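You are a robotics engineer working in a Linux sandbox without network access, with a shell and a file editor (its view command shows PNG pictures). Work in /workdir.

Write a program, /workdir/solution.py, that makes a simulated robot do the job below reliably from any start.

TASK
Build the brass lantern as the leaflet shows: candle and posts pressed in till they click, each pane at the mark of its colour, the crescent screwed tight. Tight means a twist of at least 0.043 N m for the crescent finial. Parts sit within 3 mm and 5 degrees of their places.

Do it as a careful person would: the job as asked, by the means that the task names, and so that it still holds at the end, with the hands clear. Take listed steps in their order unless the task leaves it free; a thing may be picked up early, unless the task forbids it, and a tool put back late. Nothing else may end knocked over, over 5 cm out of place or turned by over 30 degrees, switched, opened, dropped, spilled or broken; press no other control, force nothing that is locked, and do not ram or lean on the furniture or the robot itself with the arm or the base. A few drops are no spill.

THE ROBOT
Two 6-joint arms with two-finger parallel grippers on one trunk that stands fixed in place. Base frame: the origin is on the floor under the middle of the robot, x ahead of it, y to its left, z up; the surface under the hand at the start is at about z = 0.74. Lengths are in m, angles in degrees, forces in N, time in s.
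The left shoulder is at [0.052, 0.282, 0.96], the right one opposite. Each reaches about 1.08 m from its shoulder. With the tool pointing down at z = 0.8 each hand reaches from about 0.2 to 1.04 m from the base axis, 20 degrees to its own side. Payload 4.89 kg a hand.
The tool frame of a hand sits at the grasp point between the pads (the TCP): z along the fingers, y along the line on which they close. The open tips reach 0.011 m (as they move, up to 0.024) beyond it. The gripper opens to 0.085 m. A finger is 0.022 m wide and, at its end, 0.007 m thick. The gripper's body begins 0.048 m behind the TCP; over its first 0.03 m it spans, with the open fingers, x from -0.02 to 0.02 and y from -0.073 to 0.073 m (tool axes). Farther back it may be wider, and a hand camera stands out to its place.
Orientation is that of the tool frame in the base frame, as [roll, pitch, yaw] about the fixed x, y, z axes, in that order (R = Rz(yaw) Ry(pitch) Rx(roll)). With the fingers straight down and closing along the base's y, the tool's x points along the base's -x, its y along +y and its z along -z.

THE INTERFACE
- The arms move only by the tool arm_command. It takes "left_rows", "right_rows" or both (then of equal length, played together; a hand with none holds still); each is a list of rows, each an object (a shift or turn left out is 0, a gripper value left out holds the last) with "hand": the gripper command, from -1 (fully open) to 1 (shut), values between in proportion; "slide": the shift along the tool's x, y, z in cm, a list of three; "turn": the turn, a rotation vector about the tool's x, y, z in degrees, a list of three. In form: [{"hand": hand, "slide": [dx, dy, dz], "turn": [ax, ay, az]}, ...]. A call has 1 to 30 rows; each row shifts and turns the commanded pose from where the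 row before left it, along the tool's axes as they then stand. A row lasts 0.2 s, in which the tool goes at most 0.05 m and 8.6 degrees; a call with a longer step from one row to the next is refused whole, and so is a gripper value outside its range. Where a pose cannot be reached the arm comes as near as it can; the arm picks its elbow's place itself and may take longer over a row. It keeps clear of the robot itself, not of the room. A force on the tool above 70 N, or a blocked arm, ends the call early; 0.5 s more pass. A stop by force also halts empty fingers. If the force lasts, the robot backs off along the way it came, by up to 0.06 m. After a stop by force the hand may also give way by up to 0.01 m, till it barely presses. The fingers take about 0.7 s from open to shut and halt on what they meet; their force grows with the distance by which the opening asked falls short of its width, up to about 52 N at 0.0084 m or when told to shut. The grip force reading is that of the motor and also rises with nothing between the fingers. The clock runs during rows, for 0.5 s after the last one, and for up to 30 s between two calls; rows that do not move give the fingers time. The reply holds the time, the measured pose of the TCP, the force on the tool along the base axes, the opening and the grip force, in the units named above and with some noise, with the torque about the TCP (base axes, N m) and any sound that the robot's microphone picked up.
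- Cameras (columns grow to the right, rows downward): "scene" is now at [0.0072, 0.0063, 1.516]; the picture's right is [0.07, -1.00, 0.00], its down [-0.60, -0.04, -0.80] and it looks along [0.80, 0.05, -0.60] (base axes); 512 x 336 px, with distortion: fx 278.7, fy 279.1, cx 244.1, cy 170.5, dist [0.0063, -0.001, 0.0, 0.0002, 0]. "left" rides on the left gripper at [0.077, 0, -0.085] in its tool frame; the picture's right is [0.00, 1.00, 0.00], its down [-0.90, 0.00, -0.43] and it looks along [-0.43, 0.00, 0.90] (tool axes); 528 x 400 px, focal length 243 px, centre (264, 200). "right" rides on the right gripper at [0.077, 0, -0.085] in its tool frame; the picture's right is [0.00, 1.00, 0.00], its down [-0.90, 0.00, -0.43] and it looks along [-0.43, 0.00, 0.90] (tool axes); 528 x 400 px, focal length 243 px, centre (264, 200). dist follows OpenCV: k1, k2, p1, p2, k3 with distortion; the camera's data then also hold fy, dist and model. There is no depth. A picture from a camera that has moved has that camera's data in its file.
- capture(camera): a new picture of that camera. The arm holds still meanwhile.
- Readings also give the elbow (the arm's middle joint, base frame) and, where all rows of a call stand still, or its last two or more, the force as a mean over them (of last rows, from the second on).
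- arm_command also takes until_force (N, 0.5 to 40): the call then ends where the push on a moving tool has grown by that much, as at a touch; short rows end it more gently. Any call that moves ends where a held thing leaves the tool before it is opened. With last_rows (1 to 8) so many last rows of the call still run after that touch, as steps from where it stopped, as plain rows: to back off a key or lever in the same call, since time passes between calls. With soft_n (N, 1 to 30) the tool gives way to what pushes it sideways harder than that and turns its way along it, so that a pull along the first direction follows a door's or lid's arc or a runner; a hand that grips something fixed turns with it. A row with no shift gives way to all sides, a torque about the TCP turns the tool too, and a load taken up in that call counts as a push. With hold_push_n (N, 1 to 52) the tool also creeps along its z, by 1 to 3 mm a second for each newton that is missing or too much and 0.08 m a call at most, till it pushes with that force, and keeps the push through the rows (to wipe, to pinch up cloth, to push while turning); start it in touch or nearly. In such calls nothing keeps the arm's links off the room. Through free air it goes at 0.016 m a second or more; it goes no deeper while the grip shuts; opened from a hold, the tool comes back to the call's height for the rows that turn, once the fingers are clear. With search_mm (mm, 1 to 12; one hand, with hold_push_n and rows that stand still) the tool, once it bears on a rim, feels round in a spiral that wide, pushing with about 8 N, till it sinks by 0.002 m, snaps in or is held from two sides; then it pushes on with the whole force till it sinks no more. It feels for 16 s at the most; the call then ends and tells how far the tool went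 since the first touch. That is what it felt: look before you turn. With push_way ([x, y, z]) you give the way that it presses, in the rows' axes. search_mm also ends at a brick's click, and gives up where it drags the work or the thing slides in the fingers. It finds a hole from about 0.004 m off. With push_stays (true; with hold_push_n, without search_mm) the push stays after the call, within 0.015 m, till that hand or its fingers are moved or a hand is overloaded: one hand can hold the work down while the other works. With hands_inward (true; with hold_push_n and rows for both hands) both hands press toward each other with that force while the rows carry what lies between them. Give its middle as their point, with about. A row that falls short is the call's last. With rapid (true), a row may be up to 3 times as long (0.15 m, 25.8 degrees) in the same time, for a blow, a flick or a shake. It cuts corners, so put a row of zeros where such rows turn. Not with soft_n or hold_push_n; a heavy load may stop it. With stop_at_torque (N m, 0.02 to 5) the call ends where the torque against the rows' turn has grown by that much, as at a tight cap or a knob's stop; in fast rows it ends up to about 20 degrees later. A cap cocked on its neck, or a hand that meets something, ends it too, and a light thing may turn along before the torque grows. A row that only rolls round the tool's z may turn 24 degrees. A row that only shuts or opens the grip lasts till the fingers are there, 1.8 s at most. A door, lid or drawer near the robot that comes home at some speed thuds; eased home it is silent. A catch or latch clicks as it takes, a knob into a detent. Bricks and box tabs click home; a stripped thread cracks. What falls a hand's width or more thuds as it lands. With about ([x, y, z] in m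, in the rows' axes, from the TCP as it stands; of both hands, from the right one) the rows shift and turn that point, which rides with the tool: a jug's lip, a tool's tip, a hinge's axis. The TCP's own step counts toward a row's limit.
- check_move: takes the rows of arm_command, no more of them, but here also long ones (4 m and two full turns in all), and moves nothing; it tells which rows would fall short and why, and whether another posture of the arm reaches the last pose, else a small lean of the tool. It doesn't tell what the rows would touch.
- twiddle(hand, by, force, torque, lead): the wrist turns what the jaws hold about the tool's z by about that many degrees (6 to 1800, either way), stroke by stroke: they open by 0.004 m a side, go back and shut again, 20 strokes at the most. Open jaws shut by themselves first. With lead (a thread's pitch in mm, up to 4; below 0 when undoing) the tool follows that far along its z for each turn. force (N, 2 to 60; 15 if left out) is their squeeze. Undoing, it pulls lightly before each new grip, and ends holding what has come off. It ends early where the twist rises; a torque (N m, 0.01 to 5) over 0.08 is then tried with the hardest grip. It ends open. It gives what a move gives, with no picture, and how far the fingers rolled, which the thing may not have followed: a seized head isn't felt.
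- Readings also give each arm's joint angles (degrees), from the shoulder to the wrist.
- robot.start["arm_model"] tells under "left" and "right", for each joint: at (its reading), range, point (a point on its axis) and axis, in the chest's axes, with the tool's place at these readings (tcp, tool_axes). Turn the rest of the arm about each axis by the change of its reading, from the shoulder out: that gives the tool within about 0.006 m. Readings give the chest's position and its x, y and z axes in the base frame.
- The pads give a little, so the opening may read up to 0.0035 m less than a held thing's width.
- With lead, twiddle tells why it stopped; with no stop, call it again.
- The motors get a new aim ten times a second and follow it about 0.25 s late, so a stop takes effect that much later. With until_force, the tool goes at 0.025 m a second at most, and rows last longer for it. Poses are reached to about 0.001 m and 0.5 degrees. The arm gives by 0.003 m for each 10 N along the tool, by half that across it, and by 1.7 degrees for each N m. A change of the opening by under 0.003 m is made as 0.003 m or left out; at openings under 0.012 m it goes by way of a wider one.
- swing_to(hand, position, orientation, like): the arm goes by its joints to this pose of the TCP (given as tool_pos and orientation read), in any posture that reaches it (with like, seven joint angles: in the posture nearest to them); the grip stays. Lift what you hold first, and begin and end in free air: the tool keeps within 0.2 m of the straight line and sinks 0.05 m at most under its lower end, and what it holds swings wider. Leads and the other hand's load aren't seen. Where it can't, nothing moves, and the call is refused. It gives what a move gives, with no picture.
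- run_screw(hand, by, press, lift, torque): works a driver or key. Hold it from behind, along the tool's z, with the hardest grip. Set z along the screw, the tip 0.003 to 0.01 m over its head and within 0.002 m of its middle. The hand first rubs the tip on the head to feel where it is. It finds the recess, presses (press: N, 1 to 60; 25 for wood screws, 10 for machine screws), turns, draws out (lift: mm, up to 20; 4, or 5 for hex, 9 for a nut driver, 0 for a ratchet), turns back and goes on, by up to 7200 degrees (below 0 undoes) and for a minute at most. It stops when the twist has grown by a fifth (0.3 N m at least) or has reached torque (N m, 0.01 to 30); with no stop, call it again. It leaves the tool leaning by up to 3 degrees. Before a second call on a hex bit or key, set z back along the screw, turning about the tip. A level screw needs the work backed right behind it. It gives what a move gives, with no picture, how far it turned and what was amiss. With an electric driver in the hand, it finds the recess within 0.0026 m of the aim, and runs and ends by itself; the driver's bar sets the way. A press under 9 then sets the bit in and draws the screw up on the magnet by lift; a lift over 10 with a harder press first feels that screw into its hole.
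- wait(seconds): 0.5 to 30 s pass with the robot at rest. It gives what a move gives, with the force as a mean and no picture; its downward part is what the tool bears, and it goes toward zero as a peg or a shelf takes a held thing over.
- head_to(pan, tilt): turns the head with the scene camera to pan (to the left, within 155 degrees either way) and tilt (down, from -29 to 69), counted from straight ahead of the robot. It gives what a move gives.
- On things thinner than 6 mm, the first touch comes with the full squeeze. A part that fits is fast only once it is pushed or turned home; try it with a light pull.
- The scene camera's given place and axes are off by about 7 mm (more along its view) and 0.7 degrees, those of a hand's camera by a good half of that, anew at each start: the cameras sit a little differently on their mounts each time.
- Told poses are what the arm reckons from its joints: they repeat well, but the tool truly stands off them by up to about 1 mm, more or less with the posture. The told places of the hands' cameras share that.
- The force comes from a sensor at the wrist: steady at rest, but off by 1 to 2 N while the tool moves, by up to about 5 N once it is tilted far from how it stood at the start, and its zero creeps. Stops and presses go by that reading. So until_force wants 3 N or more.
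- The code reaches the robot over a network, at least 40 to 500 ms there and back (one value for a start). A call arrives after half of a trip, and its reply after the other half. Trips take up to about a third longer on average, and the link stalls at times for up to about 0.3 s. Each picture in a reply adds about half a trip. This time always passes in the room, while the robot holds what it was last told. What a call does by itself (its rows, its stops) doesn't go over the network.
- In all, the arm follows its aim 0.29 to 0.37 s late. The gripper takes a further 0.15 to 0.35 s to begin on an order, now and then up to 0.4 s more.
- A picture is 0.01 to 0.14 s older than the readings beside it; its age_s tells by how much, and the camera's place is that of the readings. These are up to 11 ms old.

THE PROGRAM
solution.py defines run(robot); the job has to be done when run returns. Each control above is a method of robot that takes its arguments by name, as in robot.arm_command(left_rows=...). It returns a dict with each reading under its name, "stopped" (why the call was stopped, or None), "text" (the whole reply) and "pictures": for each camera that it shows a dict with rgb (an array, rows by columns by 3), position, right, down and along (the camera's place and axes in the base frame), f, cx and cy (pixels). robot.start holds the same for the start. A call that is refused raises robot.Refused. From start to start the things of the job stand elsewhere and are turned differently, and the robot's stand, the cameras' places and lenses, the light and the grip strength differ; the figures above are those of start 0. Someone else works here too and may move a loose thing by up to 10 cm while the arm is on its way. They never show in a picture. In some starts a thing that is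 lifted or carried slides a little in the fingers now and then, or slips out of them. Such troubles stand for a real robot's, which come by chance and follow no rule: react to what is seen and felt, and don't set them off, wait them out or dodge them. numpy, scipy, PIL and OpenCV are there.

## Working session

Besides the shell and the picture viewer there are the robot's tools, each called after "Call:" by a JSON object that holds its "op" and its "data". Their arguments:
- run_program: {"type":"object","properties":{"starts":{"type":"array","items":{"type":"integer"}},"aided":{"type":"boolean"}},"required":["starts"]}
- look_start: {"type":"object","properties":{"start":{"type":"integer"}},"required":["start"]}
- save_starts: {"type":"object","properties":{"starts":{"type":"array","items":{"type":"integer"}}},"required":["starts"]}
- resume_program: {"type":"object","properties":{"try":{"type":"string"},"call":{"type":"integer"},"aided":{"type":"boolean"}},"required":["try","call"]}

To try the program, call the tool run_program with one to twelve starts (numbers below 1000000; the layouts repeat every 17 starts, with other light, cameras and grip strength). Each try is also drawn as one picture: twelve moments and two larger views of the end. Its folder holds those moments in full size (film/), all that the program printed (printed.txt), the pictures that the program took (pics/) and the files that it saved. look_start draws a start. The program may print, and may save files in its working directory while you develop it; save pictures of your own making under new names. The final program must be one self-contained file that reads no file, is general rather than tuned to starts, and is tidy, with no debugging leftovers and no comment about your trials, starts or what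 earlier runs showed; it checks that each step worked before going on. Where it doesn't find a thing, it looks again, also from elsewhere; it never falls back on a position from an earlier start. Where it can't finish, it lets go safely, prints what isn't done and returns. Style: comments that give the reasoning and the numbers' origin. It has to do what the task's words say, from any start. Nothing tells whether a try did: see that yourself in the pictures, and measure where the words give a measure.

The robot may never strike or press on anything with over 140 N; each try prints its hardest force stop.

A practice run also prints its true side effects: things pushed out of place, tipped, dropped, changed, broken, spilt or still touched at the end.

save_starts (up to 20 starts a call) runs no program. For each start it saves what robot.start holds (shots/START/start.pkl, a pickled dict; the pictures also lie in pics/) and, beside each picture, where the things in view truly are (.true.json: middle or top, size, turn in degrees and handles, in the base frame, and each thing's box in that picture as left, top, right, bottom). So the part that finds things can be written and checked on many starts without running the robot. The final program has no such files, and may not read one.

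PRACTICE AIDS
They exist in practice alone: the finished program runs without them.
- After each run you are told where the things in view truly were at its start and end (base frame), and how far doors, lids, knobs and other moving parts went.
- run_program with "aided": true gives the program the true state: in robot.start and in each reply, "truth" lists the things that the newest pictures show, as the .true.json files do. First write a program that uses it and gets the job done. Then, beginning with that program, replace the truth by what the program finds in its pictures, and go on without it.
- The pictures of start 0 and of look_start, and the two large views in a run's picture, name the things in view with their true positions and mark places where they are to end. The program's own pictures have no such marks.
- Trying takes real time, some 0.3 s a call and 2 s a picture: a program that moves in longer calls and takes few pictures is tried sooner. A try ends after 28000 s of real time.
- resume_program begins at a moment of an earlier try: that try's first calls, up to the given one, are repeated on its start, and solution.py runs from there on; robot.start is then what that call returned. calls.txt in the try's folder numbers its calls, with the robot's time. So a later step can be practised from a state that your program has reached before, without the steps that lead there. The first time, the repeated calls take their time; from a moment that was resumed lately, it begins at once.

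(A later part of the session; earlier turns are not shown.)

```bash
cd /workdir; export OMP_NUM_THREADS=1 OPENBLAS_NUM_THREADS=1; ls runs | tail -14; cat src/g_job.py
```

```text
039_start228
039_start229
039_start230
039_start231
039_start232
040_start232
041_start150
041_start151
041_start152
041_start153
041_start154
041_start156
041_start158
041_start161


# ---------------------------------------------------------------------------------------------
# The job
# ---------------------------------------------------------------------------------------------

# Where the parts' feet end up in the base's frame, felt by the hands on the finished lantern.
CANDLE_SEAT, CROWN_SEAT, DOME_SEAT, FINIAL_SEAT = (shift(z=mm * MM) for mm in (12.5, 108, 113.8, 187.8))
POST_SEATS = [turn("z", 60 * corner) @ shift(SOCKET_RADIUS, 0, 14.5 * MM) for corner in range(6)]
PANE_SEATS = [turn("z", 30 + 60 * side) @ shift(SLOT_RADIUS, 0, 12 * MM) @ turn("z", 90) for side in range(6)]
SCREWING = {"hold_push_n": 2, "stop_at_torque": 0.08}  # a light push; the running thread takes under half this twist
TIGHT_TWIST = 0.1  # the 0.043 N m asked, with twice the sensor's noise and drift of 0.03 to spare
WORK_PLACE = (0.69, 0)  # both hands reach it from straight above, even at the finial's height
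# Where to feel for a place that a part has missed (mm, mm, degrees); the lead-ins are over 1 mm wide.
FEELS = [(0, 0, 0), (0, 0, 2.5), (0, 0, -2.5), (1.3, 0, 0), (-1.3, 0, 0), (0, 1.3, 0), (0, -1.3, 0), (0, 0, 5),
         (0, 0, -5), (2.5, 0, 0), (-2.5, 0, 0), (1.3, 2.2, 0), (-1.3, -2.2, 0), (-1.3, 2.2, 0), (1.3, -2.2, 0)]
TRIES = 14


class Job:
    def __init__(self, robot):
        self.cell = Cell(robot)
        self.finder = Finder(self.cell)
        self.hands = Hands(self.cell, self.finder)
        self.base = self.finder.base
        self.to_do = ["base", "candle", "posts", "panes", "crown", "dome", "finial"]

    def persist(self, step, *args):
        """Repeats a step until it works; each try begins from what the last one left."""
        for self.cell.setbacks in range(TRIES):
            try:
                self.finder.clear_doubts()
                return step(*args)
            except Trouble as trouble:
                if self.cell.setbacks == TRIES - 1 or isinstance(trouble, (Lost, BoxedIn)):
                    raise
                print(f"Trying again: {trouble}.")

    def build(self):
        finder, loose = self.finder, self.finder.loose
        finder.survey()
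        self.persist(self.place_base)
        self.persist(finder.calibrate)
        self.done("base")
        self.add(loose["candle"], CANDLE_SEAT)
        self.done("candle")
        self.add_all(finder.posts, POST_SEATS, [None] * 6)
        self.done("posts")
        self.add_all(finder.panes, PANE_SEATS, finder.marks)
        self.done("panes")
        for name, seat in (("crown", CROWN_SEAT), ("dome", DOME_SEAT), ("finial", FINIAL_SEAT)):
            self.add(loose[name], seat)
            self.done(name)

    def add_all(self, parts, seats, marks):
        """Empties a rack: its near row first, into the seats farthest from it, so that the hand passes over little.
        A part that the others box in comes last."""
        rack, last = np.mean([part.middle for part in parts], 0), []
        free = sorted(range(len(seats)), key=lambda k: -np.linalg.norm((self.base.frame @ seats[k])[:3, 3] - rack))
        for part in sorted(parts, key=lambda part: part.middle[0]):
            side = next(side for side in free if marks[side] == part.colour)
            free.remove(side)
            try:
                self.add(part, seats[side])
            except BoxedIn:
                last.append((part, seats[side]))
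        for part, seat in last:
            self.persist(self.install, part, seat)

    def add(self, thing, seat):
        thing.berths.append((self.base, seat))
        self.persist(self.install, thing, seat)

    def done(self, step):
        self.to_do.remove(step)
        print(f"Done: {step}.")

    def place_base(self):
        """Sets the base where both hands reach it and there is room round it, if need be by moving loose parts."""
        finder, loose = self.finder, list(self.finder.loose.values())
        spot = finder.clear_spots(self.base, WORK_PLACE, movable=loose)[0]
        site = Thing("base", on_table(*spot, yaw_of(self.base.frame)))
        for thing in loose:
            nearest = np.linalg.norm(carry(thing.frame, thing.shape.skin)[:, :2] - spot, axis=1).min()
            if self.cell.holder(thing) or nearest < 0.1 + 0.03 * (thing.name == "dome"):
                self.move(thing, finder.clear_spots(thing, thing.middle[:2], planned=[site]))
                finder.clear_doubts()
        if self.cell.holder(self.base) or apart(self.base.frame, site.frame)[0] > 0.025:
            self.move(self.base, [spot] + finder.clear_spots(self.base, spot))

    def move(self, thing, spots):
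        if not self.cell.holder(thing):
            arm, grasp = next(self.hands.picks(thing, top_grasps(thing.kind) + side_grasps(thing)), (None, None))
            if not arm:
                if any(other.kind is thing.kind and other.on not in (None, self.base)
                       and 0 < np.linalg.norm(other.middle - thing.middle) < 0.15 for other in self.cell.things):
                    raise BoxedIn(f"the {thing.name} is boxed in")
                if thing.kind.depth and not thing.on and self.hands.drag(thing):
                    raise Trouble(f"the {thing.name} had to be drawn into the open")
                raise Trouble(f"no hand can grip the {thing.name}")
            self.hands.pick(arm, thing, grasp, lift=LOW)
        self.hands.set_down(self.cell.holder(thing), spots)

    def approach(self, arm, thing, in_hand, seat):
        """The seat, turned as suits the arm, and the way from it to where the part is shown to the cameras.
        None if the hand has no room there."""
        kind, space = thing.kind, Space(self.cell, arm, spared=[thing])
        width, room, cargo = kind.top_grip[2] * MM, kind.top_grip[3] * MM, carry(in_hand, thing.shape.coarse_skin)

        def tool_for(turned):
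            return self.base.frame @ turned @ inverse(in_hand)

        def cost(turned):
            roll = arm.side * joints_for(arm.side, tool_for(turned))[5]
            return abs(roll + 140) if kind.name == "finial" else arm.effort(tool_for(turned)) + abs(roll) / 400

        for turned in sorted((seat @ turn("z", angle) for angle in range(0, 360, kind.period)), key=cost):
            tool = tool_for(turned)
            way_out = [tool, tool @ shift(z=-0.02), tool @ BACKED]
            if lean_of(tool) > 135 and space.gap_at(way_out, width + 2 * room) > CLEAR:
                outward = self.base.frame[:3, :2] @ seat[:2, 3] if seat[:2, 3].any() else -tool[:3, 0] * [1, 1, 0]
                for aside, above in ((kind.aside, 0.02), (0.6 * kind.aside, 0.03), (0, 0.04)):
                    away = shift(*(aside * outward / np.linalg.norm(outward) + (kind.depth + above) * UP))
                    if space.gap_at([away @ tool], width, cargo) > (TIGHT if aside else 0):
                        return turned, away
        return None

    def handing(self, giver, thing, given, opening, seat):
        """A grasp for the other hand and a pose for handing over, or None."""
        grasps = [grasp for grasp in top_grasps(thing.kind) if grasp.cost < 0.05 and share(given, opening, grasp)]
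        # Best with the taker's jaws square to the giver's.
        for grasp in sorted(grasps, key=lambda grasp: round(abs(grasp.tool[:3, 1] @ given[:3, 1]), 1))[:4]:
            if self.approach(giver.other, thing, inverse(grasp.tool), seat):
                frame = self.hands.meeting(giver, thing, given, grasp)
                if frame is not None:
                    return grasp, frame
        return None

    def take(self, thing, seat):
        """Gets a part into a hand that can put it in: directly, by way of the other hand, or from a better place."""
        hands = self.hands
        for arm, grasp in hands.picks(thing, top_grasps(thing.kind)):
            if self.approach(arm, thing, inverse(grasp.tool), seat):
                return hands.pick(arm, thing, grasp)
        for arm, grasp in hands.picks(thing, side_grasps(thing)):
            if self.handing(arm, thing, grasp.tool, grasp.width, seat):
                return hands.pick(arm, thing, grasp)
        self.move(thing, self.finder.clear_spots(thing, WORK_PLACE))
        raise Trouble(f"the {thing.name} had to be moved to where it can be gripped well")

    def install(self, thing, seat):
        cell = self.cell
        if not thing.home:
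            if cell.holder(thing) and cell.holder(thing).attempts > 2:
                self.put_back(cell.holder(thing))
                raise Trouble(f"the {thing.name} is to be gripped anew")
            if not cell.holder(thing):
                self.take(thing, seat)
            arm = cell.holder(thing)
            arm.attempts += 1
            if not self.approach(arm, thing, arm.in_hand, seat):
                handing = self.handing(arm, thing, inverse(arm.in_hand), arm.opening, seat)
                if not handing:
                    self.put_back(arm)
                    raise Trouble(f"the {thing.name} can't be put in as it is held")
                self.hands.hand_over(arm, *handing)
                arm.other.attempts += 1
            self.insert(cell.holder(thing), thing, seat)
        if thing.kind.press and not thing.clicked:
            self.push_home(thing)
        self.check(thing)

    def watch(self, arm, tools):
        """Brings the other hand's camera to where it adds most to the arm's own, clear of the arm's coming poses.
        The load will be measured at the first two of them."""
        cell, watcher, thing = self.cell, arm.other, arm.load
        swept = np.vstack([arm.balls(tool, arm.opening + 0.02) for tool in tools])
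        space = Space(cell, watcher, spared=[thing], beside=swept)
        point = np.mean([(tool @ arm.in_hand)[:3, 3] for tool in tools[:2]], 0) + 0.03 * UP
        stations = [watcher.tool]
        for heading, tilt, distance in product((0, 30, 60, 90, 115), (20, 35), (0.23, 0.29, 0.35)):
            stations.append(viewpoint(point, heading * watcher.side, tilt, distance))
        stations = [station for station in stations if space.gap_at([station], FULL_OPENING) > 0.015]
        costs = np.array([0.25 * watcher.effort(station) + cell.whim() for station in stations])
        for tool in tools[:2]:
            thing.frame = tool @ arm.in_hand
            own = evidence(Sight(arm.eye, tool, arm.balls(tool)), thing, cell.things)
            for k, station in enumerate(stations):
                sight = Sight(watcher.eye, station, np.vstack([arm.balls(tool), watcher.balls(station, FULL_OPENING)]))
                costs[k] += 0.5 * vagueness(own + evidence(sight, thing, cell.things), thing)
        thing.frame = arm.tool @ arm.in_hand
        for k in np.argsort(costs):
            if k == 0 and stations[0] is watcher.tool or cell.go(watcher, stations[k]):
                if watcher.opening < FULL_OPENING - 3 * MM:
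                    cell.jaws(watcher, FULL_OPENING)
                return
        cell.park(watcher)

    def insert(self, arm, thing, seat):
        """Measures the load beside its place and again just over it, lowers it in, and lets go."""
        cell, hands, kind = self.cell, self.hands, thing.kind
        approach = self.approach(arm, thing, arm.in_hand, seat)
        if not approach:
            raise Trouble(f"the {thing.name} can't be put in as it is held")
        (seat, away), poised = approach, shift(z=kind.depth + 0.006)

        def tool_at(offset, feel=np.eye(4)):
            return offset @ self.base.frame @ seat @ feel @ inverse(arm.in_hand)

        cell.travel(arm, tool_at(away))
        self.watch(arm, [arm.tool, tool_at(poised), tool_at(np.eye(4)), tool_at(np.eye(4)) @ BACKED])
        if not hands.measure(arm, arm, True, self.base) and arm.attempts < 3:  # in the end the touch has to tell
            raise Trouble(f"the {thing.name} can't be made out in the hand")
        cell.glide(arm, tool_at(away))
        if cell.glide(arm, tool_at(poised), 0.005, until_force=TOUCH):
            cell.glide(arm, tool_at(away), 0.005)
            raise Trouble(f"the {thing.name} met something on the way to its place")
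        hands.measure(arm, arm, False, self.base)
        if kind.name == "finial":
            cell.travel(arm.other, arm.other.retreat)  # the screwing hand's camera will swing all round
            self.start_thread(arm, tool_at(poised))
            self.screw(arm)
        else:
            # A first miss more likely comes of a slide in the fingers, which calls for measuring anew.
            feels = [shift(x * MM, y * MM) @ turn("z", twist) for x, y, twist in FEELS[:1 if arm.attempts < 2 else None]
                     if kind.period != ROUND or not twist]
            self.sink(arm, [(tool_at(poised, feel), tool_at(np.eye(4), feel)) for feel in feels])
            thing.frame = self.base.frame @ seat
        thing.on = self.base
        hands.let_go(arm, (kind.top_grip[2] + 2 * kind.top_grip[3]) * MM)

    def sink(self, arm, ways):
        """Tries the ways, each a poised and a seated tool pose, until the load goes in."""
        cell, thing = self.cell, arm.load
        for poised, seated in ways:
            cell.trim(arm, poised, arm.in_hand[:3, 3])
            thing.home, thing.clicked = self.press(arm, seated, thing.kind)
            if thing.home:
                return
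            cell.glide(arm, shift(z=max(poised[2, 3] - arm.tool[2, 3], 0.005)) @ arm.tool, 0.004)
        cell.glide(arm, shift(z=0.012) @ arm.tool, 0.004)
        raise Trouble(f"the {thing.name} didn't go in")

    def press(self, arm, seated, kind):
        """Lowers the tool toward its seated pose, giving way sideways. Tells whether the part got down into
        its place, and whether it clicked."""
        cell, clicks = self.cell, bool(kind.press)
        cell.command(arm, STILL)
        rest, cell.heard = arm.force, []
        cell.glide(arm, shift(z=-0.002) @ seated, 0.0012, until_force=TOUCH)
        cell.command(arm, STILL)
        for _ in range(30):
            push, height = arm.force - rest, arm.tool[2, 3] - seated[2, 3]
            clicked = any("snap" in sound for sound in cell.heard)
            # A click takes up to 45 N; on a rim 8 N are enough to know.
            down = height < kind.slack and push[2] > 2
            if (clicked or push[2] > 48 if clicks else down) or height < -0.01 or push[2] > 8 and not down:
                break
            sideways = np.clip(GIVE_ACROSS * push[:2], -MM, MM) * (abs(push[:2]) > 1)
            sink = 2.5 if push[2] < 1 else 1.8 if clicks and down else 1
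            cell.follow(arm, [shift(*sideways, -sink * MM) @ arm.tool], settle=True)
        push = arm.force - rest
        cell.follow(arm, [shift(*GIVE_ACROSS * push[:2], GIVE_ALONG * max(push[2] - 1.5, 0)) @ arm.tool], settle=True)
        return down or clicked, clicked

    def push_home(self, thing):
        """Presses a part in with the fingertips on its shoulder, for when it slides in the grip before it clicks."""
        cell, (level, opening) = self.cell, thing.kind.press
        grasps = [Grasp(turn("z", spin) @ turn("y", tilt) @ DOWN, (0, 0, (level + 0.5) * MM), level * MM, opening, 7)
                  for spin, tilt in product(range(0, 360, ROUND), (0, 12, -12))]
        arm, grasp = next(self.hands.picks(thing, grasps), (None, None))
        if not arm:
            raise Trouble(f"no hand can press on the {thing.name}")
        seated = thing.frame @ grasp.tool
        cell.travel(arm, seated @ BACKED, grasp.opening)
        cell.glide(arm, seated @ shift(z=-0.004), 0.005, until_force=TOUCH)
        cell.jaws(arm, opening * MM)
        thing.clicked = self.press(arm, seated, thing.kind)[1]
        cell.glide(arm, arm.tool @ shift(z=-0.003))
        self.hands.let_go(arm, grasp.opening)
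        if not thing.clicked:
            raise Trouble(f"the {thing.name} didn't click")

    def check(self, thing):
        """Makes sure by both cameras, in doubt from more sides, that the part is where it was felt to go in."""
        cell, within = self.cell, inverse(self.base.frame) @ thing.frame

        def astray():
            return np.linalg.norm(thing.middle - carry(self.base.frame @ within, thing.shape.middle)) > 4.5 * MM

        lantern = Guess([other for other in cell.group(self.base) if other is not thing], (2, 2, 0, 0, 0, 1))
        part = Guess([thing], (1, 1, 1, 2, 2, 3), shift(*thing.frame[:3, 3]))
        fit([part, lantern], [cell.look(arm) for arm in cell.arms], cell.things, 6)
        if thing.clicked:
            thing.frame = self.base.frame @ within
        elif thing.name != "finial" and part.points > 40 and (astray() or part.support < 0.25):
            thing.home, thing.doubted = False, True
            self.finder.clear_doubts()
            if thing.on is not self.base or astray():
                raise Trouble(f"the {thing.name} isn't seen in its place")
            thing.home = True

    def start_thread(self, arm, poised):
        """Sets the nut on the stud. It takes the thread 2.3 mm below the stud's top, which is less than its height
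        in the hand is known to. So the top is felt first with the nut's flat underside, half way out to its edge."""
        cell = self.cell

        def touch(above):
            cell.trim(arm, above, arm.in_hand[:3, 3])
            cell.glide(arm, shift(z=-0.025) @ arm.tool, 0.0012, until_force=TOUCH)
            cell.command(arm, 2 * STILL, hold_push_n=3)  # the same push each time, so that the heights compare
            return arm.tool[2, 3]

        top = touch(poised @ shift(y=7 * MM))
        cell.glide(arm, shift(z=0.004) @ arm.tool)
        if touch(shift(z=arm.tool[2, 3] - poised[2, 3]) @ poised) > top - 1.2 * MM:
            cell.command(arm, STILL, hold_push_n=3, search_mm=6)
        if arm.tool[2, 3] > top - 1.2 * MM:
            cell.glide(arm, shift(z=0.025) @ arm.tool, 0.004)
            raise Trouble("the finial didn't find the stud")

    def screw(self, arm):
        """Turns the finial down with a light push till it is tight. If it tightens too soon, or not at all,
        it has not taken the thread well and is taken off again."""
        cell, finial = self.cell, arm.load
        stud = shift(*finial.frame[:3, 3])
        # The first stroke is long and goes round the nut's own axis, so that it sits firmly before the hand lets go.
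        turns = [stud @ turn("z", -angle) @ inverse(stud) @ arm.tool for angle in np.arange(7, 130 - arm.roll, 7)]
        strokes, untwisted = 0, arm.torque[2]
        stopped = cell.follow(arm, turns, **SCREWING)
        while not (stopped and self.is_tight(arm, untwisted)) and strokes < 24:
            if arm.roll > 110:
                self.regrip(arm, stud, -1)
                strokes, untwisted = strokes + 1, arm.torque[2]
            stopped = cell.command(arm, [{"turn": [0, 0, 10]}] * max(round((130 - arm.roll) / 10), 1), **SCREWING)
        # A sound thread takes 11 half turns after the first stroke.
        if 6 < strokes < 24:
            finial.home = True
            return
        for _ in range(strokes + 3 if strokes < 24 else 0):
            if arm.roll < 0:
                self.regrip(arm, stud, 1)
            cell.command(arm, [{"turn": [0, 0, -10]}] * 15, hold_push_n=1)
        cell.glide(arm, shift(z=0.02) @ arm.tool, 0.004)
        raise Trouble("the finial didn't run down its thread")

    def regrip(self, arm, stud, way):
        """The open jaws roll by half a turn, come upright over the stud, and meet the crescent's faces again."""
        cell, finial, arm.load = self.cell, arm.load, None
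        cell.jaws(arm, 0.045)
        upright = shift(*stud[:2, 3], arm.tool[2, 3]) @ turn("z", yaw_of(arm.tool @ DOWN)) @ DOWN
        cell.command(arm, [{"turn": [0, 0, 20 * way]}] * 9)
        cell.glide(arm, upright @ turn("z", 180))
        finial.frame = arm.tool @ inverse(top_grasps(finial.kind)[0].tool)
        arm.hold(finial)
        cell.jaws(arm, 0)

    def is_tight(self, arm, untwisted):
        """Inches on through the dome's play. The twist is read at rest, and counted from the reading at the grip."""
        for _ in range(18):
            self.cell.command(arm, [{"turn": [0, 0, 1]}] + STILL)
            if arm.torque[2] - untwisted > TIGHT_TWIST:
                return True
        return False

    def put_back(self, arm):
        self.hands.set_down(arm, self.finder.clear_spots(arm.load, arm.load.middle[:2]))

    def stand_clear(self):
        """Sets down whatever is still held, and takes both hands away from the work."""
        failures = (Trouble, self.cell.robot.Refused)
        for arm in self.cell.arms:
            with suppress(*failures):
                if arm.load:
                    self.put_back(arm)
        for arm in self.cell.arms:
            with suppress(*failures):
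                self.cell.park(arm)


def run(robot):
    job = Job(robot)
    try:
        job.build()
    except (Trouble, robot.Refused) as trouble:
        print(f"Giving up: {trouble}. Not done: {', '.join(job.to_do)}.")
    job.stand_clear()
```

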